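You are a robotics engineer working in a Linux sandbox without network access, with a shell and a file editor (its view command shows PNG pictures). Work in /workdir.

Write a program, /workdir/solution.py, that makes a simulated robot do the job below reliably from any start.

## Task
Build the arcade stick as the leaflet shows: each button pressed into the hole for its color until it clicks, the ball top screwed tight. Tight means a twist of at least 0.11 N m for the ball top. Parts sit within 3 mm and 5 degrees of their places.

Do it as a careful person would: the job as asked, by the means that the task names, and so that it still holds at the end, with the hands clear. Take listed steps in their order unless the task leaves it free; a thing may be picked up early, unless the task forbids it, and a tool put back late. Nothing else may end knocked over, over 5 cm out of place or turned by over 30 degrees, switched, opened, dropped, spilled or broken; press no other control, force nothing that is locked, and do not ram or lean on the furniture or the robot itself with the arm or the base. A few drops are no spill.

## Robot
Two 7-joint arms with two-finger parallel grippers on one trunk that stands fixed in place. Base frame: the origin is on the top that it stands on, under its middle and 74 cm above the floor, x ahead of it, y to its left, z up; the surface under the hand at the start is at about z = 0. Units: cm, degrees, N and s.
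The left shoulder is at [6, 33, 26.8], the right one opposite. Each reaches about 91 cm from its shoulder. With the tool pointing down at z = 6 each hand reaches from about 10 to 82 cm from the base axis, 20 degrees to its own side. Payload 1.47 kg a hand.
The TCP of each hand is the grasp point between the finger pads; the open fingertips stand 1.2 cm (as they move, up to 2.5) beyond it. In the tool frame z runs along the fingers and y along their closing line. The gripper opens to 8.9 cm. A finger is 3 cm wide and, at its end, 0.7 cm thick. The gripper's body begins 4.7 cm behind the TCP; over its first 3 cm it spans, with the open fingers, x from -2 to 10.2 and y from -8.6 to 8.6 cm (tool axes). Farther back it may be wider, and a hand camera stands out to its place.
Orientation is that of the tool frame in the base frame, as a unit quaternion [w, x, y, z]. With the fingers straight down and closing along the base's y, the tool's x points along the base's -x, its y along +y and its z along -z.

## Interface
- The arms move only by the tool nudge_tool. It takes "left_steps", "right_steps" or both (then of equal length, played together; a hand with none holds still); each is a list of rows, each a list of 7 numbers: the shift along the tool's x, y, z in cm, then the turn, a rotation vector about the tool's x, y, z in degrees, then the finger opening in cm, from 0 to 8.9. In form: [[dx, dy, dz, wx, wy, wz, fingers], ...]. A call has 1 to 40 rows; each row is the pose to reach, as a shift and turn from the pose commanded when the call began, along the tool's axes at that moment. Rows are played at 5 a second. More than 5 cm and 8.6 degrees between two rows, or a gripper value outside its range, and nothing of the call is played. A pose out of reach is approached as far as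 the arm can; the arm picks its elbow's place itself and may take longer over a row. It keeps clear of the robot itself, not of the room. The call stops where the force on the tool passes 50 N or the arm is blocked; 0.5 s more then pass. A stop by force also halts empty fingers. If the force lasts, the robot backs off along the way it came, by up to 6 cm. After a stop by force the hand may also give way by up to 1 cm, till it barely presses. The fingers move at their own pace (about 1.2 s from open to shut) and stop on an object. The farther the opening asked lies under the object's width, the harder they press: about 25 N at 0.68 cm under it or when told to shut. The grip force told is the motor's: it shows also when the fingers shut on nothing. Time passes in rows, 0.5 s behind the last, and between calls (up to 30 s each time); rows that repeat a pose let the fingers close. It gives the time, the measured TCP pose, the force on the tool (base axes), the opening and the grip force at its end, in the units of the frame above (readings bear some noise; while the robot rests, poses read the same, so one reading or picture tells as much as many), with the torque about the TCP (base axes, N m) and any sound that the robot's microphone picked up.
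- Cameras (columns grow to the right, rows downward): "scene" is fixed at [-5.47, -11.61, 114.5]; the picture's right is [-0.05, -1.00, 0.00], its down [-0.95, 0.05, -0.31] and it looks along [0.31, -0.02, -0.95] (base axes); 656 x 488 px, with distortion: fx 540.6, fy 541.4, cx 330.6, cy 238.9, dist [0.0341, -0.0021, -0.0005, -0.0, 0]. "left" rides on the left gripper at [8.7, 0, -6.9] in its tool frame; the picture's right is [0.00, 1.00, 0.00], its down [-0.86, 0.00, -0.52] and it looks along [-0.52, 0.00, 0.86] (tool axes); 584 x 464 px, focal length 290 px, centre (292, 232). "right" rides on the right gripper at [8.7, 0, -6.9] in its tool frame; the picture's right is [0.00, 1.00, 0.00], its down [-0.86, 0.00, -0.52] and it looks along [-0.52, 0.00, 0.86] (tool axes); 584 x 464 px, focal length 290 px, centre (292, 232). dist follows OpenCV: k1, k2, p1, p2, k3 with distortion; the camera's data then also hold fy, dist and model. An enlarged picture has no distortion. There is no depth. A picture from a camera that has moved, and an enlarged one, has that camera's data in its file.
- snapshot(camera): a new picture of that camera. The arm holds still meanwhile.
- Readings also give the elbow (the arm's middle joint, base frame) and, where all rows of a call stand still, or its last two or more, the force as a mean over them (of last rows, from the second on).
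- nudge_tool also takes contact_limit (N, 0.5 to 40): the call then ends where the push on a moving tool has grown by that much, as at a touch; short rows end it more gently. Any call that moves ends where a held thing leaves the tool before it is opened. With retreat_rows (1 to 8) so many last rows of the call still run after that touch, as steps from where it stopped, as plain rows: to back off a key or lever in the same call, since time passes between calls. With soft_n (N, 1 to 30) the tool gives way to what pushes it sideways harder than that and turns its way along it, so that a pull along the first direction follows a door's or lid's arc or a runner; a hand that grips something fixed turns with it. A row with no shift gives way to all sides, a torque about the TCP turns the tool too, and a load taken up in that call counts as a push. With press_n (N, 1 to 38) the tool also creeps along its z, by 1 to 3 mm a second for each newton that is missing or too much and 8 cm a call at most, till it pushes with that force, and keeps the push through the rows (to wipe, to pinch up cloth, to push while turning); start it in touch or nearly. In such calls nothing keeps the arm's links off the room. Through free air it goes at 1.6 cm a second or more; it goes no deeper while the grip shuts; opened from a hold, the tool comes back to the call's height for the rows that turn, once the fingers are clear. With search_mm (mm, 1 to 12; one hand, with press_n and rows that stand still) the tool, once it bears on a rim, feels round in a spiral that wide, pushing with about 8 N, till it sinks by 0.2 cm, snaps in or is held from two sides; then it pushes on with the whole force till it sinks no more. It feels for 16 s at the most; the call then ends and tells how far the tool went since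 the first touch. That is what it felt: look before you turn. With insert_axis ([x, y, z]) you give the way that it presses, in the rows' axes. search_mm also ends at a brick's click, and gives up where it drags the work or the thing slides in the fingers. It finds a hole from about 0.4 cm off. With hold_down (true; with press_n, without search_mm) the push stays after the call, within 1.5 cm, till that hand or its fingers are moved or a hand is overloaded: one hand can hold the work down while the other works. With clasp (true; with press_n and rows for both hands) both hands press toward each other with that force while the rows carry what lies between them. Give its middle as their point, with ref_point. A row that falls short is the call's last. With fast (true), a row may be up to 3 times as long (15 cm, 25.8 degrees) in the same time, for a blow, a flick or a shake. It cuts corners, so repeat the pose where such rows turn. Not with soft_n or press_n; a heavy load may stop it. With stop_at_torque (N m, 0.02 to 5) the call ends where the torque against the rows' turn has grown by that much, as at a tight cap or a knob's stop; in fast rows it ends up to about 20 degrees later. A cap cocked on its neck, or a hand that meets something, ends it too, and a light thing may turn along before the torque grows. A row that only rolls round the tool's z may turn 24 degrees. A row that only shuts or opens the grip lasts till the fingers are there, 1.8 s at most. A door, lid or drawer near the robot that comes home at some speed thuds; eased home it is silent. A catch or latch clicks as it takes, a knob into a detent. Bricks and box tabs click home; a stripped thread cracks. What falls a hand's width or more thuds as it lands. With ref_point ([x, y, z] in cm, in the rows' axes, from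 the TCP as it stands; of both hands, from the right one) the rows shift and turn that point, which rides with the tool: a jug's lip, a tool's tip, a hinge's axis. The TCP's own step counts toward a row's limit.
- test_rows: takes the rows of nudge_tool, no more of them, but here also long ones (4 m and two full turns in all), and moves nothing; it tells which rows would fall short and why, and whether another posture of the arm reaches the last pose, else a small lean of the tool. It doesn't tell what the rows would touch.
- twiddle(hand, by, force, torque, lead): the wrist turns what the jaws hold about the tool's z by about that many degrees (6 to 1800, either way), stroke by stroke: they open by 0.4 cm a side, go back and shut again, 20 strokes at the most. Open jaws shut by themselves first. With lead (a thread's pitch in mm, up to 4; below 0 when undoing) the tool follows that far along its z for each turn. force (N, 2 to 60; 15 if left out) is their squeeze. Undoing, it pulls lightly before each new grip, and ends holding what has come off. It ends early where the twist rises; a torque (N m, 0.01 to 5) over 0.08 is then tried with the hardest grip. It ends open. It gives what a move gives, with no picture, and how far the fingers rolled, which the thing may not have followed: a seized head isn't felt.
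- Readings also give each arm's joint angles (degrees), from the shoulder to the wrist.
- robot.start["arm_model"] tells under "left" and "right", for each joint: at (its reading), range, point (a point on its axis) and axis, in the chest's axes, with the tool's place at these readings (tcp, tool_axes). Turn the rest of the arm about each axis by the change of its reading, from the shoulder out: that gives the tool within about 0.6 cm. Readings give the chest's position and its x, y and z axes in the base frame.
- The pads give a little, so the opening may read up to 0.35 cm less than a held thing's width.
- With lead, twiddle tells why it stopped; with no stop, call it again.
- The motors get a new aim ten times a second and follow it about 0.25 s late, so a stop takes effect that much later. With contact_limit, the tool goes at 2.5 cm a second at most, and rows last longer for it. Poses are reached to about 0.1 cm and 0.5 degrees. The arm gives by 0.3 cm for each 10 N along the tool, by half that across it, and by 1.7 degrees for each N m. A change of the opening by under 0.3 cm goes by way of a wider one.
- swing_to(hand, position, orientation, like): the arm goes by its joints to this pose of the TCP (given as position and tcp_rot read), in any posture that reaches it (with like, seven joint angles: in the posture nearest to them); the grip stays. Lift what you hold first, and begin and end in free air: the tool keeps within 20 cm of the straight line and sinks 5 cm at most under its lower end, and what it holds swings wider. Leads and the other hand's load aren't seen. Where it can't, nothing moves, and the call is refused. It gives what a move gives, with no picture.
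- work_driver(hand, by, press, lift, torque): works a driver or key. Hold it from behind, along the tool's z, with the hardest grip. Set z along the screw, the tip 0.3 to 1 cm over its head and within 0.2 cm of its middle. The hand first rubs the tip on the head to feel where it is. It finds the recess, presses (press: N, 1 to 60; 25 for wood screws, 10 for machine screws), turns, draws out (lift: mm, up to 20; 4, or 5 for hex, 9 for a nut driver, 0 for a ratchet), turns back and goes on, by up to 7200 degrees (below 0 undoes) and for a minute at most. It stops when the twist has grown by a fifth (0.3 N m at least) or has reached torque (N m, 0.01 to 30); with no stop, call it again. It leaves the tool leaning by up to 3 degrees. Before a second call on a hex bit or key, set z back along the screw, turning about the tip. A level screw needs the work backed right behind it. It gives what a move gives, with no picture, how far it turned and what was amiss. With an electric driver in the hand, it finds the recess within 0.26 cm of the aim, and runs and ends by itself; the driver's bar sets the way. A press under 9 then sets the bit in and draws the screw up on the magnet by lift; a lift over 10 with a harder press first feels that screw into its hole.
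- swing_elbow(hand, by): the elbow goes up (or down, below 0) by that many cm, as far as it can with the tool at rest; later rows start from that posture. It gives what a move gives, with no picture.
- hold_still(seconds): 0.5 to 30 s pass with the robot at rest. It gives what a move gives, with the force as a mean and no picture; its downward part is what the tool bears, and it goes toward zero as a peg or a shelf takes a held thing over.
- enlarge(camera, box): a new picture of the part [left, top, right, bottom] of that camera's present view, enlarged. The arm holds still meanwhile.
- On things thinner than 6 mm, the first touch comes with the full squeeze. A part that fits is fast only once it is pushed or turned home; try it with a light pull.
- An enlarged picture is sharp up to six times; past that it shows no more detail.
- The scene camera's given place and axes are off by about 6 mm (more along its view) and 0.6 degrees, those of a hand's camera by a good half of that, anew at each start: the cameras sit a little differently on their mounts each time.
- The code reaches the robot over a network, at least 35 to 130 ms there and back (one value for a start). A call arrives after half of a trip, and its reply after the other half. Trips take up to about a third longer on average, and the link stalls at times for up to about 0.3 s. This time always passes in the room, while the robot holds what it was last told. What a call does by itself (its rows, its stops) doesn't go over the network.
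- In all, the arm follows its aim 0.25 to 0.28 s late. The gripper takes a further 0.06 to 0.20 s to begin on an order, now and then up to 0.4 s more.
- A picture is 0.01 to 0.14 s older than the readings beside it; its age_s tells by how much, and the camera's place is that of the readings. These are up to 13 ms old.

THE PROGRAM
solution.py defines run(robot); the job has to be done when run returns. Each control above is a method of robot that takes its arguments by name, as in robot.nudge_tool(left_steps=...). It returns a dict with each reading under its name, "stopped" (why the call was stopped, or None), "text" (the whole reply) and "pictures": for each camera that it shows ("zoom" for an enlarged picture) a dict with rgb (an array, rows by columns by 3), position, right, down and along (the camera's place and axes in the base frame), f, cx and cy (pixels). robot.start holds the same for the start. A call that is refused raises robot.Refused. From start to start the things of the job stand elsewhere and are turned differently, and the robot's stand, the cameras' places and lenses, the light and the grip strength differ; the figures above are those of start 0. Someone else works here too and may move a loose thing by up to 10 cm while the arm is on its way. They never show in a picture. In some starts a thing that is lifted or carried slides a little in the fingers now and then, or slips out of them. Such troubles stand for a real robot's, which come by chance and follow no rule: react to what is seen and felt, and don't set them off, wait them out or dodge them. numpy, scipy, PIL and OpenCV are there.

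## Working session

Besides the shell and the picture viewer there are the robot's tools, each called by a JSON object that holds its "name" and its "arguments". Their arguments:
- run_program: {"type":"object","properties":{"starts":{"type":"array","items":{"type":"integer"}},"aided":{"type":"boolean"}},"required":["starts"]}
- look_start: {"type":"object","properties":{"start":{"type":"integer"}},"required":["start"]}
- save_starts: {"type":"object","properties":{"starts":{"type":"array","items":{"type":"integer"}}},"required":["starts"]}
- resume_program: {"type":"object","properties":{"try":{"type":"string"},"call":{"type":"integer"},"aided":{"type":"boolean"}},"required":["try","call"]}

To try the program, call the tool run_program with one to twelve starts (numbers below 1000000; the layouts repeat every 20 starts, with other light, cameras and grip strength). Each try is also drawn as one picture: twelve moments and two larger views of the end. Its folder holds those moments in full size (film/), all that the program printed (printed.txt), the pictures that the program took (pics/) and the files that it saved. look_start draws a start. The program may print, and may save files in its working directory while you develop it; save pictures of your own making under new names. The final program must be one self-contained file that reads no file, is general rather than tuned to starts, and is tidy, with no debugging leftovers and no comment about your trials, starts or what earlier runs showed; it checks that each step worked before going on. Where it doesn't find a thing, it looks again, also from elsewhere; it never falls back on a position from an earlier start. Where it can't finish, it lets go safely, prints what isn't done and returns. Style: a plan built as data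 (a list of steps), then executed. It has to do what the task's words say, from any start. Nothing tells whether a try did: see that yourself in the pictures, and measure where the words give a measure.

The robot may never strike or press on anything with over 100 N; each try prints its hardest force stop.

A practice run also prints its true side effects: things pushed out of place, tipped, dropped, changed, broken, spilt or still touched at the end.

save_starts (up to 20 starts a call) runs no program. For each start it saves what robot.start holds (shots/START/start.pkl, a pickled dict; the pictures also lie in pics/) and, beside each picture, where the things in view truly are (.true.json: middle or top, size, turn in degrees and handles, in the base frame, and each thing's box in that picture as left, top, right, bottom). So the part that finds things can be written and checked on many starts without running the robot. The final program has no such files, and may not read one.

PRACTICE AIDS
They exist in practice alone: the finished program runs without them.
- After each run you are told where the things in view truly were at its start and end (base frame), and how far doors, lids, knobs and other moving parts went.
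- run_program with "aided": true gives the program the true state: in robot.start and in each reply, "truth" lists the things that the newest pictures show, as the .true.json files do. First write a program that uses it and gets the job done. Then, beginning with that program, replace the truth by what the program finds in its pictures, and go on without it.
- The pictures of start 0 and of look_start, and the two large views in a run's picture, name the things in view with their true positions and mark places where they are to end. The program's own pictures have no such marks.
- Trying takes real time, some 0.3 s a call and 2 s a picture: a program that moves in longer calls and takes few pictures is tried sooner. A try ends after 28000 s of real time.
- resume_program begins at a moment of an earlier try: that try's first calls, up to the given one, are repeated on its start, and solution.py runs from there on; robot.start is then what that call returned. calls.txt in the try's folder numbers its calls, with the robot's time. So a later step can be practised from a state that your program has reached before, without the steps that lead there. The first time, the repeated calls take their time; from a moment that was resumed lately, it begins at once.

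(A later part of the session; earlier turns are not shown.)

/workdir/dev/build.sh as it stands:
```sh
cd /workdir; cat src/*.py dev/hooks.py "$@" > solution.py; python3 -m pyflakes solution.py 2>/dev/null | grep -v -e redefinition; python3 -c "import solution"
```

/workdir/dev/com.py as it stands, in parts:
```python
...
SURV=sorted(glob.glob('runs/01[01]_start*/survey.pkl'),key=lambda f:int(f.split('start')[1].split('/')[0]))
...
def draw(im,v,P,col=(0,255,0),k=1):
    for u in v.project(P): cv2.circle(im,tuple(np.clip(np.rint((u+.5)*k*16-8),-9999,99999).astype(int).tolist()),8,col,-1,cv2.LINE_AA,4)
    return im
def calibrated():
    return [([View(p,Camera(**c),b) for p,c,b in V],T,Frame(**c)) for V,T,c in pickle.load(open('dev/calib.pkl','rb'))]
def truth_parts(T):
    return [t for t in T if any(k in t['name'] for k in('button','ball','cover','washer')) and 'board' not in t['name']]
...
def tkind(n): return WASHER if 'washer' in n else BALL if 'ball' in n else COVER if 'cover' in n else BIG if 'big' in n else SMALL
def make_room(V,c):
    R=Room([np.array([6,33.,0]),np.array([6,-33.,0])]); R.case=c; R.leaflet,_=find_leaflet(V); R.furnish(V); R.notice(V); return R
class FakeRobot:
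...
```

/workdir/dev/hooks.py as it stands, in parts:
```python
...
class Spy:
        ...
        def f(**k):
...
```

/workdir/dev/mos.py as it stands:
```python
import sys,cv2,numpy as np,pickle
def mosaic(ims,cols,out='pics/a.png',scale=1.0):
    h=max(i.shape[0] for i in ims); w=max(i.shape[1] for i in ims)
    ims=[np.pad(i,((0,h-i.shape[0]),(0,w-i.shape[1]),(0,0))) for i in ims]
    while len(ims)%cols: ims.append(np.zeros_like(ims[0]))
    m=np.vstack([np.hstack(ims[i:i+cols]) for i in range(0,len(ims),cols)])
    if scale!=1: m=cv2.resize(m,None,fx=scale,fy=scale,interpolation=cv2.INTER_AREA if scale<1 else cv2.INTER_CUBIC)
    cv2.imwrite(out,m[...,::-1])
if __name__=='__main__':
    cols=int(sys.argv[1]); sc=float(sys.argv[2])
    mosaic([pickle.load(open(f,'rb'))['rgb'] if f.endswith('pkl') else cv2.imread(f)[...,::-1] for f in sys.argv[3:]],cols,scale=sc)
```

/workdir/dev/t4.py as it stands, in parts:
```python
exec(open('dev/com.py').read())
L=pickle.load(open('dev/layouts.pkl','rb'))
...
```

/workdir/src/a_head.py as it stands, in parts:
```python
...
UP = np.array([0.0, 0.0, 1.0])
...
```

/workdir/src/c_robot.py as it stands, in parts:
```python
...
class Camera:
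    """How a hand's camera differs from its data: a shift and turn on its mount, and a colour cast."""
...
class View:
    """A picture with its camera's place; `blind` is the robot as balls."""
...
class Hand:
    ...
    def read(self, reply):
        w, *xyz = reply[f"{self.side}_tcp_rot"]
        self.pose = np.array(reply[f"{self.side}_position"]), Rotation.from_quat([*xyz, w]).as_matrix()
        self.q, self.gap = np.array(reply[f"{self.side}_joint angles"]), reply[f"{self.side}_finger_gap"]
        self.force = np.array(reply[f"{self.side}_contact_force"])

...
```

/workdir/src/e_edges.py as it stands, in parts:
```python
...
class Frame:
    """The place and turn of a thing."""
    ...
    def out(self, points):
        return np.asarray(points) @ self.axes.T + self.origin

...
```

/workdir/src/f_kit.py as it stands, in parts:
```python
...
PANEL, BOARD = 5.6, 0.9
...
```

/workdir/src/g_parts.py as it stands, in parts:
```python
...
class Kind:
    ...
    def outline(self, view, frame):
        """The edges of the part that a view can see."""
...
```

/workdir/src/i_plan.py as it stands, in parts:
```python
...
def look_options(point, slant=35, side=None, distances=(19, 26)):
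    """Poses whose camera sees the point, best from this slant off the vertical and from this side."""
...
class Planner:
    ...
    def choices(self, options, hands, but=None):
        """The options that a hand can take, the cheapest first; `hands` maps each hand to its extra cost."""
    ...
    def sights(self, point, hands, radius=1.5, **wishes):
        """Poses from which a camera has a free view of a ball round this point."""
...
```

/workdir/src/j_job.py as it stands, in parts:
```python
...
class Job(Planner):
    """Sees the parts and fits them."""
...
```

```bash
cd /workdir && cat runs/012_start10/log.txt | cut -c1-220; cat runs/012_start10/calls.txt | cut -c1-200; ls runs/012_start10 runs/012_start10/pics; wc -l solution.py
```

```text
36/21 Traceback (most recent call last):
  File "solution.py", line 1625, in run
    try: _run(Spy(robot))
         ~~~~^^^^^^^^^^^^
  File "solution.py", line 1584, in run
    plan = make_plan(job.get_ready())
                     ~~~~~~~~~~~~~^^
  File "solution.py", line 1263, in get_ready
    self.take(self.sights(case.out(UP * PANEL), {hand: 0}, slant=20, side=side, distances=(17, 22)))
    ~~~~~~~~~^^^^^^^^^^^^^^^^^^^^^^^^^^^^^^^^^^^^^^^^^^^^^^^^^^^^^^^^^^^^^^^^^^^^^^^^^^^^^^^^^^^^^^^
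  File "solution.py", line 1190, in take
    raise Trouble("no pose for it is in reach")
<run_path>.Trouble: no pose for it is in reach
 
36/21 END real 48 cpu 9 
1 1.4 s nudge_tool
2 2.9 s nudge_tool
3 6.5 s swing_to
4 8.1 s swing_to
5 8.2 s snapshot
6 13.6 s swing_to
7 13.7 s snapshot
8 15.9 s swing_to
9 16.0 s snapshot
10 17.6 s swing_to
11 17.7 s snapshot
12 20.0 s swing_to
13 22.2 s swing_to
14 26.0 s swing_to
15 26.1 s snapshot
16 31.6 s swing_to
17 31.6 s snapshot
18 33.9 s swing_to
19 33.9 s snapshot
20 35.7 s swing_to
21 35.8 s snapshot
runs/012_start10:
calls.txt
film
film.png
log.txt
pics
printed.txt
solution.py

runs/012_start10/pics:
000_left.json
000_left.png
000_right.json
000_right.png
000_scene.json
000_scene.png
006_left.json
006_left.png
009_left.json
009_left.png
011_left.json
011_left.png
013_left.json
013_left.png
019_right.json
019_right.png
022_right.json
022_right.png
024_right.json
024_right.png
026_right.json
026_right.png
1627 solution.py
```

```bash
cd /workdir && cat dev/t4.py; cat > dev/t5.py <<'EOF'
exec(open('dev/com.py').read())
V,T,c=calibrated()[[int(f.split('start')[1].split('/')[0]) for f in SURV].index(10)] if 10 in [int(f.split('start')[1].split('/')[0]) for f in SURV] else calibrated()[0]
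J=Job(FakeRobot(10)); J.room=make_room(V,c)
print(c.origin)
for hand in J.hands:
  for side in (-120,0,120):
    t=time.time()
    ch=list(itertools.islice(J.choices(look_options(c.out(UP*PANEL),slant=20,side=side,distances=(17,22)),{hand:0}),5))
    s=list(itertools.islice(J.sights(c.out(UP*PANEL),{hand:0},slant=20,side=side,distances=(17,22)),5))
    print(hand.side,side,len(ch),len(s),[round(o.cost,1) for o in ch],time.time()-t)
EOF
python3 dev/t5.py
```

```text
exec(open('dev/com.py').read())
L=pickle.load(open('dev/layouts.pkl','rb'))
P=Planner(FakeRobot())
for h in P.hands: h.q=P.rest[h]
for n in map(int,sys.argv[1:]):
    T=L[n]; c=[t for t in T if 'case' in t['name']][0]['centre']; R=P.room
    R.case=Frame(np.r_[c[:2],0],np.eye(3)); R.leaflet=Frame(np.array([c[0]+17.5,c[1],0]),np.eye(3)); R.boards=[Frame(R.case.out([0,s,0]),np.eye(3)) for s in(28,-28)]; R.bare+=9
    R.parts=[Part(tcolour(t['name']),truth_frame(t),3,tkind(t['name'])) for t in truth_parts(T)]
    for p in R.parts:
        t0=time.time(); o=next(P.choices(grasp_options(p),{h:0 for h in P.hands},p),None); t1=time.time()
        if o is None: print(n,p.kind.name,p.frame.origin,'NONE',round(t1-t0,1)); continue
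        w=P.way(o.hand,o.q)
        if o.cost>3 or w is None or len(w)>2:
            q,_=o.hand.arm.solve(o.position[None],o.axes[None],o.q[None])
            print(n,p.kind.name,p.frame.origin,round(angle(p.frame.axes[:,2],UP)),o.hand.side,'c%.1f'%o.cost,'lean',round(lean_to_stand(o.axes,UP)),'stand',round(lean_to_stand(o.axes,p.frame.axes[:,2])),'x%.1f'%((p.frame.out(UP*p.kind.grip)-o.position)@o.axes[:,0]),'own%.1f'%P.clearances(o.hand,q,padded_hand(o.gap),o.hand.other.shape())[1][0],o.q.round(),w and len(w),'%.1f %.1f'%(t1-t0,time.time()-t1))
[ 26.45 -14.87  -0.  ]
left -120 5 0 [np.float64(0.7), np.float64(1.0), np.float64(1.5), np.float64(1.6), np.float64(1.6)] 1.0558171272277832
left 0 5 0 [np.float64(1.8), np.float64(2.5), np.float64(2.6), np.float64(2.7), np.float64(2.8)] 1.0347635746002197
left 120 5 0 [np.float64(2.9), np.float64(3.1), np.float64(3.3), np.float64(3.3), np.float64(3.5)] 1.0866732597351074
right -120 5 0 [np.float64(4.3), np.float64(4.4), np.float64(4.5), np.float64(4.7), np.float64(4.7)] 1.1174225807189941
right 0 5 0 [np.float64(1.6), np.float64(2.3), np.float64(2.4), np.float64(2.5), np.float64(2.5)] 1.1299958229064941
right 120 5 0 [np.float64(0.5), np.float64(1.3), np.float64(1.4), np.float64(1.5), np.float64(1.6)] 1.1047234535217285
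```

```bash
cd /workdir && sed -i 's/self.take(self.sights(case.out(UP \* PANEL), {hand: 0}, slant=20, side=side, distances=(17, 22)))/self.take(self.sights(case.out(UP * (PANEL + 2)), {hand: 0}, slant=20, side=side, distances=(15, 20)))/' src/j_job.py && sh dev/build.sh
```

```text
(no output)
```

{"name": "run_program", "arguments": {"starts": [10], "aided": true}}

```text
start 10: the program ran to its end; ended at 1639 s after 1022 calls; force stops 0; side effects: none; picture: runs/013_start10/film.png
truly, at the start (base frame, cm): arcade stick case middle [31.5, -10.0, 4.7], turned -90.0 degrees; dust washer middle [31.5, 11.5, 1.9], turned -90.0 degrees; shaft cover middle [52.1, 18.8, 1.3], turned 72.0 degrees; ball top middle [45.4, 15.9, 1.7], turned 11.0 degrees; big teal button middle [11.2, -42.6, 1.4], turned -88.0 degrees; big orange button middle [21.1, -54.7, 1.4], turned 138.0 degrees; big yellow button middle [40.4, -51.9, 1.4], turned -150.0 degrees; big purple button middle [15.7, -28.5, 1.4], turned -115.0 degrees; big yellow button middle [57.3, -40.1, 1.4], turned -35.0 degrees; big purple button middle [37.3, -42.9, 2.3], turned 47.0 degrees; big teal button middle [24.6, -44.0, 2.3], turned -158.0 degrees; big orange button middle [17.2, -19.7, 1.4], turned -122.0 degrees; small white button middle [24.1, 31.2, 1.4], turned -53.0 degrees; small red button middle [17.8, 23.4, 1.4], turned -132.0 degrees; small green button middle [10.4, 5.9, 1.4], turned 31.0 degrees; small white button middle [16.1, -10.6, 1.4], turned -10.0 degrees
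truly, at the end (base frame, cm): arcade stick case middle [31.5, -10.0, 4.7], turned -90.0 degrees; dust washer middle [30.3, -1.5, 5.7], turned -103.0 degrees; shaft cover middle [30.3, -1.5, 7.1], turned 52.0 degrees; ball top middle [30.3, -1.5, 10.0], turned -23.0 degrees; big teal button middle [31.9, -9.4, 5.0], turned -100.0 degrees; big orange button middle [33.2, -13.3, 5.0], turned -34.0 degrees; big yellow button middle [27.7, -9.4, 5.0], turned -169.0 degrees; big purple button middle [29.0, -13.3, 5.0], turned -103.0 degrees; big yellow button middle [57.3, -40.1, 1.4], turned -35.0 degrees; big purple button middle [32.6, -21.1, 5.0], turned 101.0 degrees; big teal button middle [29.0, -17.2, 5.0], turned -117.0 degrees; big orange button middle [33.2, -17.2, 5.0], turned -125.0 degrees; small white button middle [24.1, 31.2, 1.4], turned -53.0 degrees; small red button middle [17.8, 23.4, 1.4], turned -132.0 degrees; small green button middle [38.2, -17.2, 5.0], turned 144.0 degrees; small white button middle [38.6, -9.3, 6.3], turned -166.0 degrees
Not done: white small button in hole 1: it is not to be found
Not done: red small button in hole 2: it is not to be found
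Not done: white small button in hole 4: it is not to be found
Not done: orange big button in hole 6: it does not go in
Not done: orange big button in hole 12: no pose for it is in reach
```

```bash
cd /workdir && wc -l runs/013_start10/log.txt && head -150 runs/013_start10/log.txt | cut -c1-190
```

```text
324 runs/013_start10/log.txt
74/37 ready [31.54 -9.94  0.  ] [0.99 0.99 1.   0.7  0.93 0.99 0.96 0.97 0.99 0.92 0.95 0.33 0.34 0.35] [-0.26 -0.18  0.69  0.47 -0.08 -0.27] [-0.33  0.15 -0.45  0.27 -0.12  0.21] 
74/37 white small button in hole 1 
77/40   examine white [ 15.65 -11.05   1.4 ] small button white 0.7 tilt 1 ERR [-0.25 -0.31 -0.47] small white button T0 #1
81/45   again [-0.1   0.12  0.08] 0.75 tilt 1 ERR [-0.35 -0.19 -0.39] small white button T0 #2
85/47   pick left 1.2 lean 0 [-0.17  0.04  0.01] [ 77.6  15.8   0.  133.7   0.3  30.4 107.4] 
95/53   case [-0.02 -0.08 -0.1 ] 1.0 
95/54   load [-0.08  0.04  0.11] 1.3 0.69 2.72 tilt 2 ERR [ 0.41  0.24 -0.52] small white button T0 #3
96/56   case [-0.06 -0.09 -0.09] 0.93 
96/57   load [ 0.02 -0.04 -0.02] 0.7 0.65 2.72 tilt 0 ERR [ 0.38  0.2  -0.52] small white button T2 #4
101/59   lead 0.9 0.42 [ 0.07  0.03 -0.42] [ 49.4  22.2   3.3 112.   -0.9  46.4 -96.9] 
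110/66   press 1.51 2.3 False [] 
114/68   press 1.35 32.4 False [] 
114/68   ! it did not click home 
119/72   examine white [23.87 31.6   1.4 ] dust washer None 0.46 tilt 162 ERR [-0.26  0.8  -0.79] small white button T0 #5
123/75   examine white [38.16 -9.58  6.83] small button white 0.63 tilt 160 ERR [-0.01 -0.07 -0.51] small white button T37 #6
123/75   ! no pose for it is in reach 
130/78   examine white [38.49 -9.37  5.89] small button white 0.67 tilt 177 ERR [ 0.3   0.24 -0.91] small white button T37 #7
130/78   ! no pose for it is in reach 
137/81   examine white [31.34 11.2   2.3 ] dust washer white 0.92 tilt 0 ERR [ 0.02  0.01 -0.12] dust washer T0 #8
137/82     refused swing_to it found no way there; nothing moved 
137/83     refused swing_to it found no way there; nothing moved 
146/87   examine white [-2.39 33.69  1.4 ] dust washer white 0.73 tilt 139 ERR [-19.42  10.99   0.12] small red button T0 #9
149/90   examine white [-7.08 31.36  1.4 ] dust washer None 0.58 tilt 120 ERR [-25.03   6.73   0.59] small red button T0 #10
199/115   examine white [38.17 -4.39  7.  ] dust washer None 0.37 tilt 115 ERR [0.58 5.1  0.45] small white button T37 #11
202/118   examine white [23.75 31.03  1.4 ] small button white 0.72 tilt 56 ERR [ 0.13 -1.    0.41] small white button T0 #12
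212/125   again [-0.35 -0.63 -0.49] 0.36 tilt 54 ERR [-0.22 -1.63 -0.08] small white button T0 #13
212/125   ! it has moved 
222/130   examine white [24.02 30.5   1.54] dust washer white 0.76 tilt 125 ERR [ 0.76 -1.3   1.05] small white button T0 #14
238/140   examine white [ 2.1  67.65  1.4 ] dust washer white 0.64 tilt 124 ERR [-21.61  35.95   0.02] small white button T0 #15
291/166   examine white [24.08 31.71  1.4 ] small button None 0.52 tilt 90 ERR [-0.01  0.07  0.14] small white button T0 #16
295/169   examine white [38.62  1.25  7.  ] small button None 0.4 tilt 89 ERR [ 1.09 10.48  0.09] small white button T37 #17
313/178   examine white [38.35 -4.28  7.  ] dust washer None 0.37 tilt 115 ERR [0.63 5.21 0.64] small white button T37 #18
321/183   examine white [ -6.19 -34.49   1.4 ] small button None 0.48 tilt 65 ERR [-16.42   7.94   0.62] big teal button T0 #19
372/207   examine white [64.76 30.43  1.4 ] dust washer None 0.43 tilt 71 ERR [13.03 11.25  1.2 ] shaft cover T0 #20
398/219   examine white [25.81 -9.5   7.  ] dust washer None 0.48 tilt 122 ERR [-6.98 -0.22  2.1 ] arcade stick case T0 #21
398/219 red small button in hole 2 
402/222   examine red [17.6  23.52  1.4 ] shaft cover red 0.71 tilt 38 ERR [-0.11 -0.1   1.12] small red button T0 #22
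406/225   examine red [45.3  15.75  1.4 ] ball top red 1.0 tilt 70 ERR [-0.11 -0.12 -0.22] ball top T0 #23
408/228   examine red [52.18 18.95  1.4 ] shaft cover red 0.88 tilt 179 ERR [-0.09  0.19  0.27] shaft cover T0 #24
413/231   examine red [ 17.97 -17.58   1.4 ] shaft cover None 0.69 tilt 119 ERR [ 0.79  2.29 -0.27] big orange button T0 #25
498/274 green small button in hole 3 
508/277   examine green [10.17  5.76  1.4 ] small button green 0.69 tilt 108 ERR [0.1  0.18 0.11] small green button T0 #26
513/282   again [0.2  0.21 0.28] 0.51 tilt 106 ERR [0.3  0.4  0.39] small green button T0 #27
517/284   pick right 30.2 lean -12 [-0.03  0.01 -0.11] [ 80.9  13.2   0.2 135.5   8.7  41.9  23.7] 
524/291   load [-0.24 -0.08  0.19] -84.1 0.54 2.75 tilt 59 ERR [0.13 0.16 0.19] small green button T13 #28
528/293   down [ 34.8 -31.2   0.9] 95 lean -25 [0.04 0.02 0.05] 
535/299   examine green [ 34.09 -31.49   2.42] small button green 0.69 tilt 1 ERR [-0.09  0.06 -0.23] small green button T0 #29
539/304   again [0.07 0.06 0.07] 0.77 tilt 1 ERR [-0.02  0.12 -0.16] small green button T0 #30
543/306   pick right 0.8 lean 0 [ 0.05  0.05 -0.05] [  3.  -12.4   0.2 166.5   0.2  26.1   2.8] 
551/312   case [-0.02  0.05 -0.  ] 0.97 
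551/313   load [-0.27  0.05  0.09] 0.8 0.65 2.71 tilt 1 ERR [ 0.24 -0.14 -0.24] small green button T0 #31
552/315   case [-0.06  0.   -0.01] 0.94 
552/316   load [ 0.19 -0.02 -0.13] -0.8 0.65 2.71 tilt 1 ERR [ 0.12 -0.03 -0.15] small green button T1 #32
557/318   lead 0.9 0.87 [-0.03 -0.09 -0.87] [  27.4   -6.6   -1.   151.4   -1.3   34.7 -107.2] 
566/324     call nudge_tool None snap 
567/325   press -0.0 9.7 True ['snap'] 
567/325 white small button in hole 4 
582/335   examine white [ -2.12 -35.36   1.4 ] dust washer white 0.63 tilt 138 ERR [-11.9    6.92  -0.28] big teal button T0 #33
588/339   examine white [24.04 31.75  1.4 ] small button None 0.59 tilt 32 ERR [-0.39 -0.71  0.08] small white button T0 #34
594/343   examine white [ -5.3  -42.63   1.4 ] dust washer None 0.5 tilt 58 ERR [-17.52  -0.08  -0.07] big teal button T0 #35
638/365   examine white [38.62  1.25  7.  ] dust washer white 0.77 tilt 120 ERR [ 1.32 10.86  1.53] small white button T37 #36
642/368   examine white [30.51 -0.91  7.  ] small button None 0.41 tilt 156 ERR [-0.66  9.43  2.86] arcade stick case T0 #37
649/372   examine white [ -5.3  -42.63   1.4 ] dust washer white 0.9 tilt 102 ERR [-16.64   0.2    0.93] big teal button T0 #38
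656/376   examine white [38.96 -5.01  7.  ] dust washer None 0.58 tilt 70 ERR [1.5  4.65 0.46] small white button T37 #39
710/402   examine white [39.41 -0.77  7.  ] dust washer white 0.74 tilt 105 ERR [2.12 8.09 1.26] small white button T37 #40
724/411   examine white [36.4  -6.88  7.  ] dust washer None 0.27 tilt 64 ERR [-0.89  2.79 -0.8 ] small white button T37 #41
738/419   examine white [ 40.97 -19.62   7.  ] dust washer white 0.95 tilt 81 ERR [ 3.54 -3.32  2.03] small green button T0 #42
738/419 teal big button in hole 5 
742/422   examine teal [ 11.04 -42.38   1.4 ] big button teal 0.63 tilt 30 ERR [-0.03  0.59  0.2 ] big teal button T0 #43
746/426   again [ 0.12 -0.36 -0.33] 0.45 tilt 26 ERR [ 0.09  0.23 -0.12] big teal button T0 #44
746/426   ! it has moved 
749/429   examine teal [ 11.14 -42.2    1.47] big button teal 0.73 tilt 2 ERR [-0.09  0.36 -0.42] big teal button T0 #45
758/433   again [ 0.12 -0.11  0.34] 0.82 tilt 0 ERR [ 0.03  0.25 -0.08] big teal button T0 #46
762/435   pick right 7.5 lean -30 [-0.02 -0.01  0.  ] [-66.1 -19.3  -2.  173.8   3.5  55.2   4.2] 
768/442   load [-0.25 -0.12  0.13] -28.9 0.67 3.26 tilt 1 ERR [ 0.12  0.53 -0.09] big teal button T0 #47
773/444   down [ 32.4 -31.2   0.9] 0 lean -29 [-0.04 -0.03 -0.06] 
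779/450   examine teal [ 32.31 -31.31   2.28] big button teal 0.74 tilt 1 ERR [ 0.02  0.15 -0.15] big teal button T0 #48
782/454   again [-0.02 -0.01  0.01] 0.77 tilt 1 ERR [-0.01  0.14 -0.15] big teal button T0 #49
786/456   pick right 0.8 lean 0 [-0.06  0.07 -0.06] [  2.3 -16.8   1.3 170.5   0.6  26.3  48. ] 
793/462   case [0.03 0.03 0.04] 0.89 
793/463   load [-0.03 -0.16 -0.06] 0.0 0.68 3.28 tilt 0 ERR [ 0.03  0.24 -0.12] big teal button T0 #50
794/465   case [ 0.   -0.    0.01] 0.88 
794/466   load [-0.06  0.01  0.09] 0.5 0.7 3.28 tilt 0 ERR [ 0.03  0.17 -0.15] big teal button T0 #51
799/468   lead 0.9 0.35 [-0.   -0.   -0.35] [ 39.4  -8.9   3.1 152.6   0.7  35.8  86.8] 
807/474     call nudge_tool None snap 
808/475   press -0.05 9.5 True ['snap'] 
808/475 orange big button in hole 6 
816/480   examine orange [ 20.9  -54.32   1.4 ] big button orange 0.69 tilt 1 ERR [-0.09  0.32 -0.44] big orange button T0 #52
819/484   again [ 0.3  -0.02  0.11] 0.81 tilt 1 ERR [ 0.21  0.3  -0.33] big orange button T0 #53
823/486   pick right 1.3 lean 0 [-0.01  0.01 -0.05] [-54.2 -13.6  -0.3 170.6   0.1  23.1  50.3] 
829/491   case [-0.02 -0.01 -0.01] 0.81 
829/492   load [0.03 0.03 0.01] 2.1 0.73 3.31 tilt 2 ERR [-0.04 -0.24 -0.34] big orange button T0 #54
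831/494   case [0.02 0.05 0.02] 0.82 
831/495   load [ 0.1  -0.01 -0.05] 2.0 0.63 3.31 tilt 0 ERR [ 0.01 -0.2  -0.28] big orange button T2 #55
835/497   lead 0.9 0.32 [ 0.09  0.01 -0.32] [ 35.  -12.3   0.2 156.4   2.4  34.1 -41.8] 
836/499   case [-0.01  0.01  0.01] 0.82 
836/500   load [-0.04 -0.01  0.02] 1.9 0.66 3.31 tilt 0 ERR [ 0.02 -0.19 -0.25] big orange button T2 #56
841/502   lead 0.9 0.34 [-0.05 -0.03 -0.34] [ 35.  -12.6   0.3 156.7   2.4  34.2 -41.7] 
842/504   case [-0.01  0.01  0.01] 0.81 
842/505   load [ 0.    0.03 -0.01] 2.0 0.64 3.31 tilt 0 ERR [-0.02 -0.22 -0.31] big orange button T2 #57
846/507   lead 0.9 0.34 [ 0.    0.06 -0.34] [ 34.9 -12.4   0.5 156.5   2.4  34.1 -41.6] 
847/509   case [-0.02  0.01  0.01] 0.82 
847/510   load [-0.   -0.02  0.01] 2.1 0.66 3.31 tilt 0 ERR [-0.08 -0.19 -0.32] big orange button T2 #58
852/512   lead 0.9 0.34 [-0.05 -0.01 -0.34] [ 34.8 -12.4   0.5 156.4   2.6  34.5 -41.9] 
853/514   case [-0.01  0.01 -0.  ] 0.8 
853/515   load [-0.01 -0.02  0.02] 1.9 0.66 3.31 tilt 0 ERR [-0.02 -0.2  -0.32] big orange button T2 #59
857/517   lead 0.9 0.32 [ 0.05 -0.01 -0.32] [ 34.7 -12.2   0.5 156.2   2.6  34.5 -42. ] 
858/518   ! it does not go in 
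860/521   case [-0.01  0.01  0.  ] 0.85 
860/522   load [-0.04  0.07 -0.  ] 1.8 0.71 3.31 tilt 0 ERR [ 0.17 -0.22 -0.31] big orange button T2 #60
861/524   case [-0.03 -0.02 -0.01] 0.85 
861/525   load [-0.03  0.   -0.02] 1.4 0.64 3.31 tilt 0 ERR [ 0.14 -0.27 -0.33] big orange button T2 #61
866/527   lead 0.9 0.3 [ 0.09 -0.02 -0.3 ] [ 34.7 -11.4   0.5 155.1   2.3  36.  -71.6] 
867/529   case [-0.01 -0.    0.02] 0.84 
867/530   load [ 0.02  0.01 -0.01] 1.5 0.66 3.31 tilt 0 ERR [ 0.17 -0.23 -0.27] big orange button T1 #62
871/532   lead 0.9 0.34 [-0.    0.01 -0.34] [ 34.7 -11.7   0.6 155.4   2.4  35.8 -71.5] 
872/534   case [-0.04  0.01 -0.  ] 0.84 
872/535   load [ 0.03 -0.04  0.02] 1.7 0.68 3.31 tilt 0 ERR [ 0.13 -0.24 -0.3 ] big orange button T2 #63
876/537   lead 0.9 0.34 [ 0.03 -0.05 -0.34] [ 34.8 -12.    0.3 155.9   3.   35.1 -72.3] 
878/539   case [-0.02  0.01 -0.  ] 0.85 
878/540   load [-0.03  0.02  0.02] 1.5 0.67 3.31 tilt 0 ERR [ 0.12 -0.2  -0.3 ] big orange button T2 #64
882/542   lead 0.9 0.36 [ 0.07  0.07 -0.36] [ 34.6 -11.8   0.8 155.6   2.3  35.2 -71.4] 
891/549   press 1.61 1.3 False [] 
896/551   press 0.71 26.9 False [] 
896/551   ! it did not click home 
900/555   examine orange [ 17.29 -19.98   1.4 ] big button orange 0.76 tilt 0 ERR [ 0.18 -0.22 -0.27] big orange button T0 #65
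904/559   again [ 0.13 -0.05 -0.01] 0.77 tilt 2 ERR [ 0.31 -0.27 -0.28] big orange button T0 #66
908/561   pick right 10.1 lean -30 [-0.    0.06  0.03] [ 72.3 -17.7  -1.  172.4 -29.7  50.1 -24.1] 
915/568   load [ 0.01 -0.14 -0.16] -28.5 0.69 3.33 tilt 2 ERR [-0.36  0.06 -0.11] big orange button T0 #67
920/570   down [ 32.4 -31.2   0.9] 0 lean -28 [-0.06  0.03 -0.09] 
926/576   examine orange [ 32.27 -31.12   2.27] big button orange 0.68 tilt 2 ERR [-0.22  0.1  -0.4 ] big orange button T0 #68
929/580   again [ 0.03 -0.01  0.09] 0.77 tilt 2 ERR [-0.19  0.09 -0.31] big orange button T0 #69
933/582   pick right 0.9 lean 0 [ 0.05  0.16 -0.01] [  3.8 -15.5   0.7 169.7   0.8  25.9   3.6] 
940/588   case [-0.02 -0.01  0.02] 0.8 
940/589   load [-0.12  0.03 -0.07] 1.3 0.65 3.31 tilt 1 ERR [ 0.17 -0.21 -0.24] big orange button T0 #70
941/591   case [0.04 0.04 0.04] 0.82 
941/592   load [0.02 0.11 0.02] 1.4 0.67 3.31 tilt 0 ERR [ 0.12 -0.29 -0.34] big orange button T1 #71
944/594     call nudge_tool stopped in row 7 (right hand): the force on the tool changed by as much as was asked; the commanded pose now lies on the row's line, as far along as the tool got 
944/594   lead 0.9 -0.46 [ 0.04 -0.01  0.46] [ 36.2 -12.6  -0.8 154.3   1.9  38.1 -71. ] 
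945/596   case [-0.02 -0.02 -0.  ] 0.83 
945/597   load [ 0.49 -0.16  0.84] 29.3 0.65 3.31 tilt 28 ERR [-0.1   0.22 -1.17] big orange button T1 #72
945/597   ! it has shifted in the fingers 
949/602   load [-0.57  0.   -0.76] 2.5 0.73 3.31 tilt 27 ERR [ 0.03 -0.06 -0.46] big orange button T29 #73
949/602   ! it has turned in the fingers 
953/606   case [ 0.01 -0.03 -0.01] 0.8 
953/607   load [-0.08  0.1  -0.08] 2.2 0.66 3.31 tilt 0 ERR [ 0.28 -0.16 -0.32] big orange button T2 #74
954/609   case [-0.02 -0.02 -0.01] 0.81 
954/610   load [ 0.06  0.   -0.01] 2.1 0.69 3.31 tilt 0 ERR [ 0.29 -0.2  -0.26] big orange button T2 #75
957/612   lead 0.9 -0.49 [0.07 0.04 0.49] [  34.9  -11.9    0.4  153.5    3.1   39.5 -101.9] 
958/614   case [-0.02 -0.01 -0.  ] 0.83 
```

View /workdir/runs/013_start10/film.png

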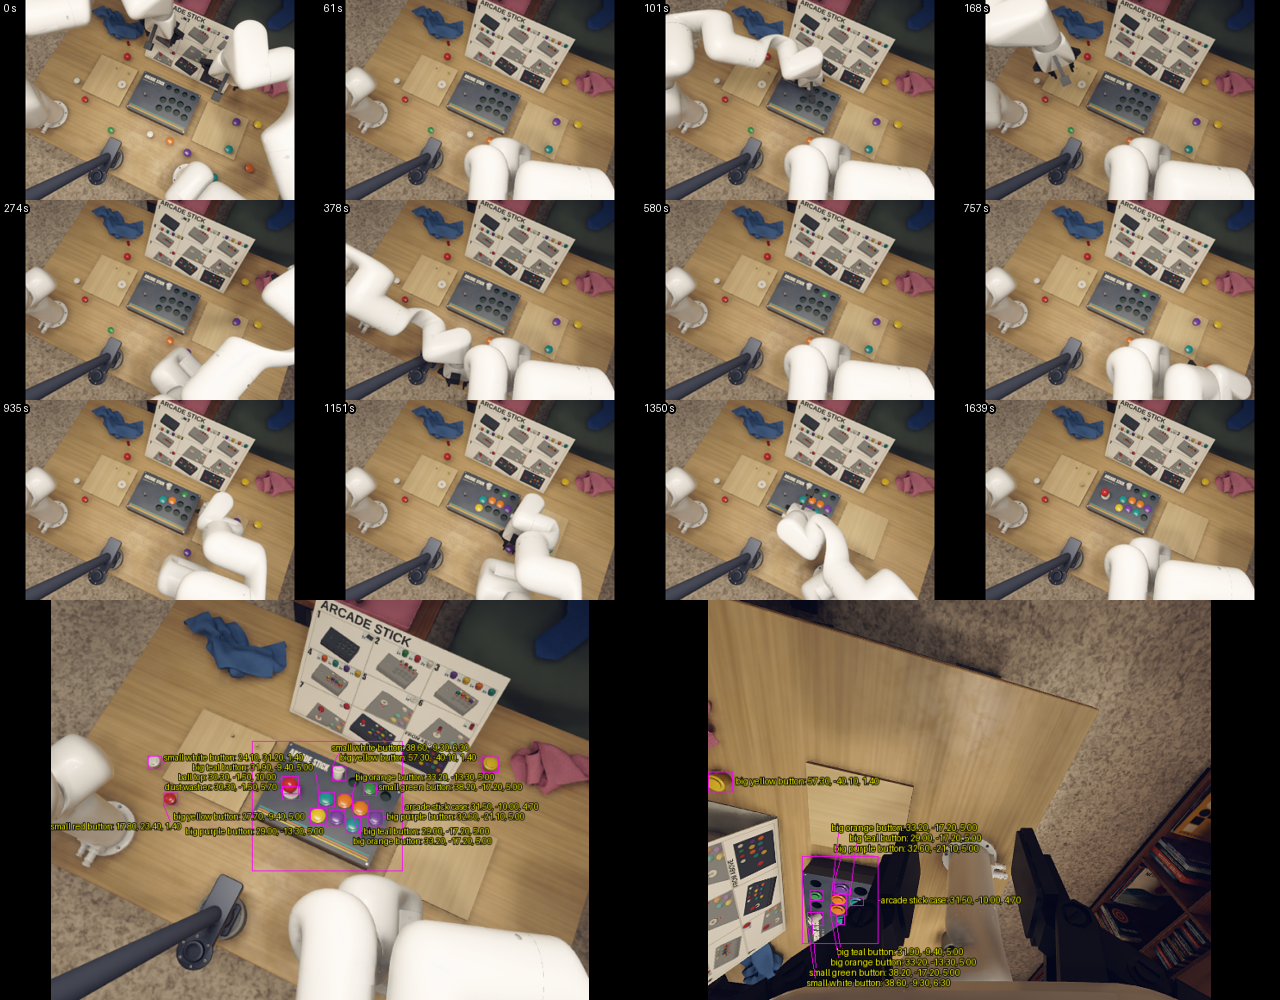

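```bash
cd /workdir && cat > dev/sv.py <<'EOF'
# python3 dev/sv.py RUN COLS SCALE n1 n2 ... : saved views with the fitted outline
exec(open('dev/com.py').read())
def load(run,n):
    d=pickle.load(open(f'{run}/v{n:03d}.pkl','rb'))
    d['view']=View(d['pic'],Camera(**d['cam']),d['blind']); d['frame']=d['frame'] and Frame(**d['frame'])
    T=truth_parts(d['truth']); 
    d['t']=min(T,key=lambda t:np.linalg.norm(d['frame'].origin-t['centre']),default=None) if d['frame'] else None
    return d
if __name__=='__main__':
    run=glob.glob(f'runs/{sys.argv[1]}*')[0]; ims=[]
    for n in sys.argv[4:]:
        raw=n.endswith('r'); d=load(run,int(n.rstrip('r'))); v=d['view']; im=v.picture['rgb'].copy()
        if not raw and d['t']: draw(im,v,tkind(d['t']['name']).outline(v,d['frame'])[0])
        cv2.putText(im,n,(5,25),0,0.9,(255,255,255),2); ims.append(im)
    mosaic(ims,int(sys.argv[2]),scale=float(sys.argv[3]))
EOF
python3 dev/sv.py 013 3 0.8 1r 22r 26r 43r 52r 54r 3r 4 55; tail -60 runs/013_start10/log.txt | cut -c1-170
```

```text
1236/864   press -0.02 9.9 True ['snap'] 
1236/864 orange big button in hole 12 
1240/868   examine orange [ 33.01 -12.77   6.88] big button orange 0.64 tilt 1 ERR [ 0.15 -0.07 -0.24] big orange button T0 #117
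1240/868   ! no pose for it is in reach 
1256/873   examine orange [74.6  25.11  1.4 ] big button None 0.6 tilt 89 ERR [23.11  5.83  0.91] shaft cover T0 #118
1271/881   examine orange [ 23.3  -14.37   7.  ] big button None 0.47 tilt 99 ERR [-6.08 -1.16  3.27] big purple button T0 #119
1317/903   examine orange [ 33.07 -12.64   7.  ] big button None 0.52 tilt 158 ERR [0.04 0.53 2.4 ] big orange button T0 #120
1335/912   examine orange [ 23.4  -21.08   7.  ] big button None 0.46 tilt 101 ERR [-5.97 -3.5   3.22] big teal button T0 #121
1338/915   examine orange [ 33.24 -13.73   7.  ] big button orange 0.62 tilt 152 ERR [ 0.15 -0.15  1.36] big orange button T0 #122
1338/915   ! no pose for it is in reach 
1344/918   examine orange [ 33.26 -13.36   6.79] big button orange 0.75 tilt 162 ERR [0.18 0.   1.05] big orange button T0 #123
1344/918   ! no pose for it is in reach 
1350/921   examine orange [ 33.16 -13.21   6.68] big button orange 0.93 tilt 172 ERR [0.01 0.11 1.18] big orange button T0 #124
1350/921   ! no pose for it is in reach 
1356/924   examine orange [ 33.21 -13.19   6.18] big button orange 0.67 tilt 161 ERR [0.16 0.05 0.96] big orange button T0 #125
1356/924   ! no pose for it is in reach 
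1362/927   examine orange [ 33.16 -13.21   6.65] big button orange 0.89 tilt 172 ERR [0.03 0.09 1.18] big orange button T0 #126
1362/927   ! no pose for it is in reach 
1368/930   examine orange [ 33.23 -13.21   6.18] big button orange 0.71 tilt 161 ERR [0.16 0.08 1.08] big orange button T0 #127
1368/930   ! no pose for it is in reach 
1368/932   examine orange [ 33.36 -13.22   6.08] big button orange 0.73 tilt 161 ERR [0.16 0.08 1.04] big orange button T0 #128
1368/932   ! no pose for it is in reach 
1368/932 dust washer on the shaft 
1378/935   examine white [31.68 11.42  2.13] dust washer white 0.92 tilt 180 ERR [ 0.09  0.08 -0.05] dust washer T0 #129
1382/940   again [0.03 0.02 0.05] 0.94 tilt 0 ERR [0.12 0.1  0.  ] dust washer T0 #130
1386/942   pick right 1.3 lean 0 [ 0.07 -0.05  0.05] [ 61.4  24.8  -1.5 118.3   1.4  36.8 103.7] 
1393/948   case [-0.01  0.09  0.  ] 0.72 
1393/949   load [-0.14 -0.19 -0.01] -0.2 0.82 3.72 tilt 0 ERR [ 0.05  0.18 -0.03] dust washer T1 #131
1394/951   case [ 0.02  0.05 -0.01] 0.7 
1394/952   load [0.05 0.06 0.03] -0.2 0.88 3.72 tilt 0 ERR [ 0.12  0.17 -0.  ] dust washer T0 #132
1402/954   lead 2.8 2.84 [ 0.01  0.   -2.84] [ 56.    0.7  -4.1 142.6   0.9  37.1 111.2] 
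1408/959   case [ 0.02  0.08 -0.02] 0.74 
1408/960   seat [ 0.02 -0.   -0.02] 0.85 tilt 0 ERR [ 0.12  0.12 -0.04] dust washer T0 #133
1408/960 shaft cover on the shaft 
1412/963   examine red [52.01 18.99  1.57] shaft cover red 0.78 tilt 179 ERR [ 0.16 -0.12  0.4 ] shaft cover T0 #134
1419/970   again [0.13 0.12 0.05] 0.85 tilt 1 ERR [ 0.29 -0.    0.45] shaft cover T0 #135
1422/972   pick right 0.5 lean 0 [ 0.07 -0.07  0.  ] [48.2 59.2 -0.3 57.9  0.3 62.7 93.1] 
1430/979   case [ 0.04  0.01 -0.1 ] 0.7 
1430/980   load [-0.11 -0.23  0.46] 1.1 0.8 1.34 tilt 1 ERR [ 0.23 -0.02  0.23] shaft cover T0 #136
1432/982   case [0.04 0.06 0.  ] 0.67 
1432/983   load [-0.04  0.04 -0.15] 1.2 0.78 1.34 tilt 0 ERR [0.25 0.04 0.14] shaft cover T1 #137
1440/985   lead 3.0 2.97 [ 0.04 -0.04 -2.97] [ 50.   -1.6   2.5 142.1  -1.8  39.9 113.9] 
1447/990   case [ 0.04  0.04 -0.01] 0.77 
1447/991   seat [-0.   -0.01  0.02] 0.81 tilt 0 ERR [0.1  0.07 0.01] shaft cover T0 #138
1447/991 ball top screwed tight 
1450/994   examine red [45.27 16.19  1.43] ball top red 1.0 tilt 104 ERR [ 0.07  0.13 -0.2 ] ball top T0 #139
1454/999   again [-0.02  0.03  0.  ] 1.0 tilt 0 ERR [ 0.05  0.16 -0.19] ball top T0 #140
1458/1001   pick right 0.5 lean 0 [-0.    0.13  0.04] [52.3 44.6 -1.3 85.6  1.1 49.8 95.5] 
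1464/1006   case [ 0.02  0.05 -0.01] 0.72 
1464/1007   load [-0.04 -0.22 -0.09] 0.1 0.89 3.47 tilt 0 ERR [ 0.1   0.21 -0.03] ball top T0 #141
1465/1009   case [0.02 0.01 0.01] 0.72 
1465/1010   load [0.07 0.09 0.03] 0.1 0.94 3.47 tilt 0 ERR [ 0.08  0.11 -0.05] ball top T0 #142
1468/1012   lead 0.35 0.3 [ 0.03  0.07 -0.3 ] [ 54.5  -4.1  -1.9 140.8  -0.3  43.2 112.6] 
1531/1013   twiddle None [30.35 -1.51 11.87] 940.0 None 
1594/1014   twiddle None [30.3  -1.55 11.62] 900.0 None 
1630/1015     call twiddle the twist at the wrist rose to the torque asked for None 
1630/1015   twiddle the twist at the wrist rose to the torque asked for [30.24 -1.48 11.5 ] 311.0 None 
1635/1019   case [ 0.02  0.04 -0.01] 0.73 
1635/1020   seat [-0.04 -0.01  0.08] 0.97 tilt 0 ERR [ 0.07  0.07 -0.03] ball top T0 #143
1639/1022 END real 2304 cpu 236 
```

View /workdir/pics/a.png

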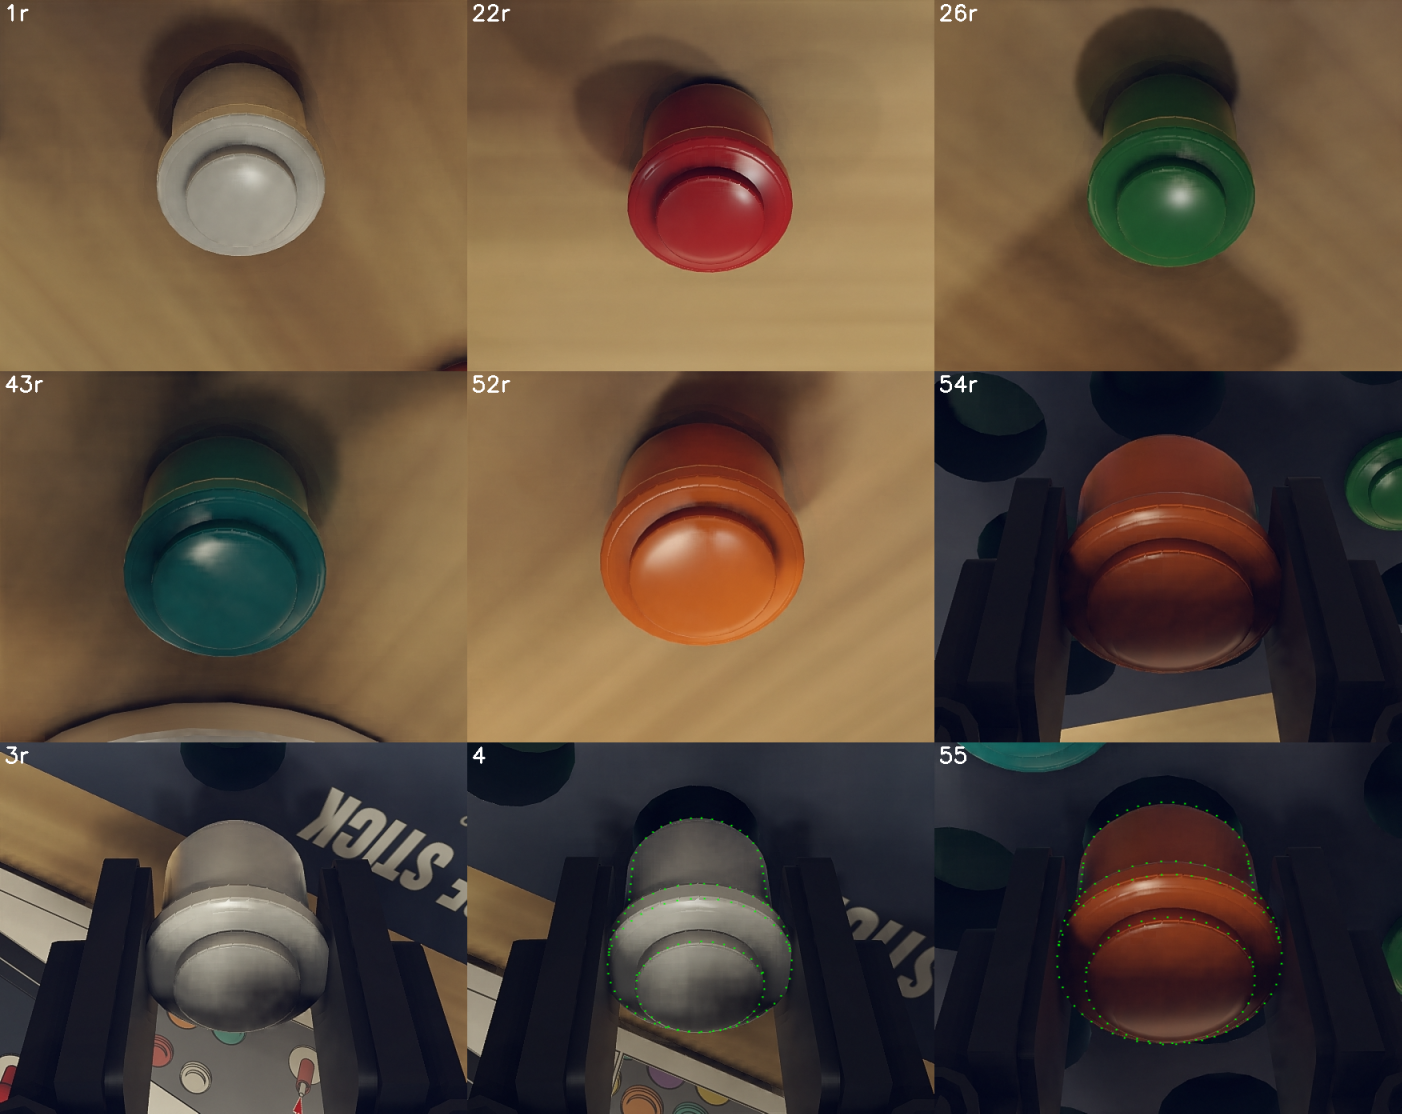

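```bash
cd /workdir && ls runs/013_start10/pics | head -50 | tr '\n' ' '; cat runs/013_start10/pics/000_left.json; python3 - <<'EOF'
import pickle
d=pickle.load(open('runs/013_start10/v001.pkl','rb')); print(d['truth'][:4]); print({k:v for k,v in d['pic'].items() if k!='rgb'})
EOF
python3 dev/mos.py 3 0.7 $(ls runs/013_start10/pics/*.png | sed -n 12,17p)
```

```text
000_left.json 000_left.png 000_right.json 000_right.png 000_scene.json 000_scene.png 006_left.json 006_left.png 009_left.json 009_left.png 011_left.json 011_left.png 013_left.json 013_left.png 018_right.json 018_right.png 022_right.json 022_right.png 024_right.json 024_right.png 026_right.json 026_right.png 030_right.json 030_right.png 033_right.json 033_right.png 035_right.json 035_right.png 042_left.json 042_left.png 044_left.json 044_left.png 047_left.json 047_left.png 049_left.json 049_left.png 050_zoom.json 050_zoom.png 055_left.json 055_left.png 056_zoom.json 056_zoom.png 066_left.json 066_left.png 067_zoom.json 067_zoom.png 069_left.json 069_left.png 070_zoom.json 070_zoom.png {"position": [37.53, -1.37, 37.96], "right": [0.0007, 1.0, -0.0002], "down": [0.8559, -0.0005, 0.5172], "along": [0.5172, -0.0006, -0.8559], "f": 290.2, "cx": 292.0, "cy": 232.0, "age_s": 0.135}[{'name': 'arcade stick case', 'centre': [31.5, -10.0, 4.7], 'size': [28.0, 19.0, 9.3], 'yaw': -90.0, 'tilt': 0, 'foot_top_z': [0.0, 9.3]}, {'name': 'dust washer', 'centre': [31.5, 11.5, 1.9], 'size': [3.8, 3.6, 0.2], 'yaw': -90.0, 'tilt': 0, 'foot_top_z': [1.8, 2.0]}, {'name': 'shaft cover', 'centre': [52.1, 18.8, 1.3], 'size': [1.4, 1.3, 2.6], 'yaw': 72.0, 'tilt': 0, 'foot_top_z': [0.0, 2.6]}, {'name': 'ball top', 'centre': [45.4, 15.9, 1.7], 'size': [3.5, 3.5, 3.3], 'yaw': 11.0, 'tilt': 0, 'foot_top_z': [0.0, 3.3]}]
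{'position': array([20.8 , -1.77, 17.13]), 'right': array([ 0.8663, -0.4996,  0.0042]), 'down': array([-0.3495, -0.5999,  0.7196]), 'along': array([-0.357 , -0.6248, -0.6943]), 'f': 1293.9, 'cx': 263.0, 'cy': 495.0, 'age_s': 0.126}
```

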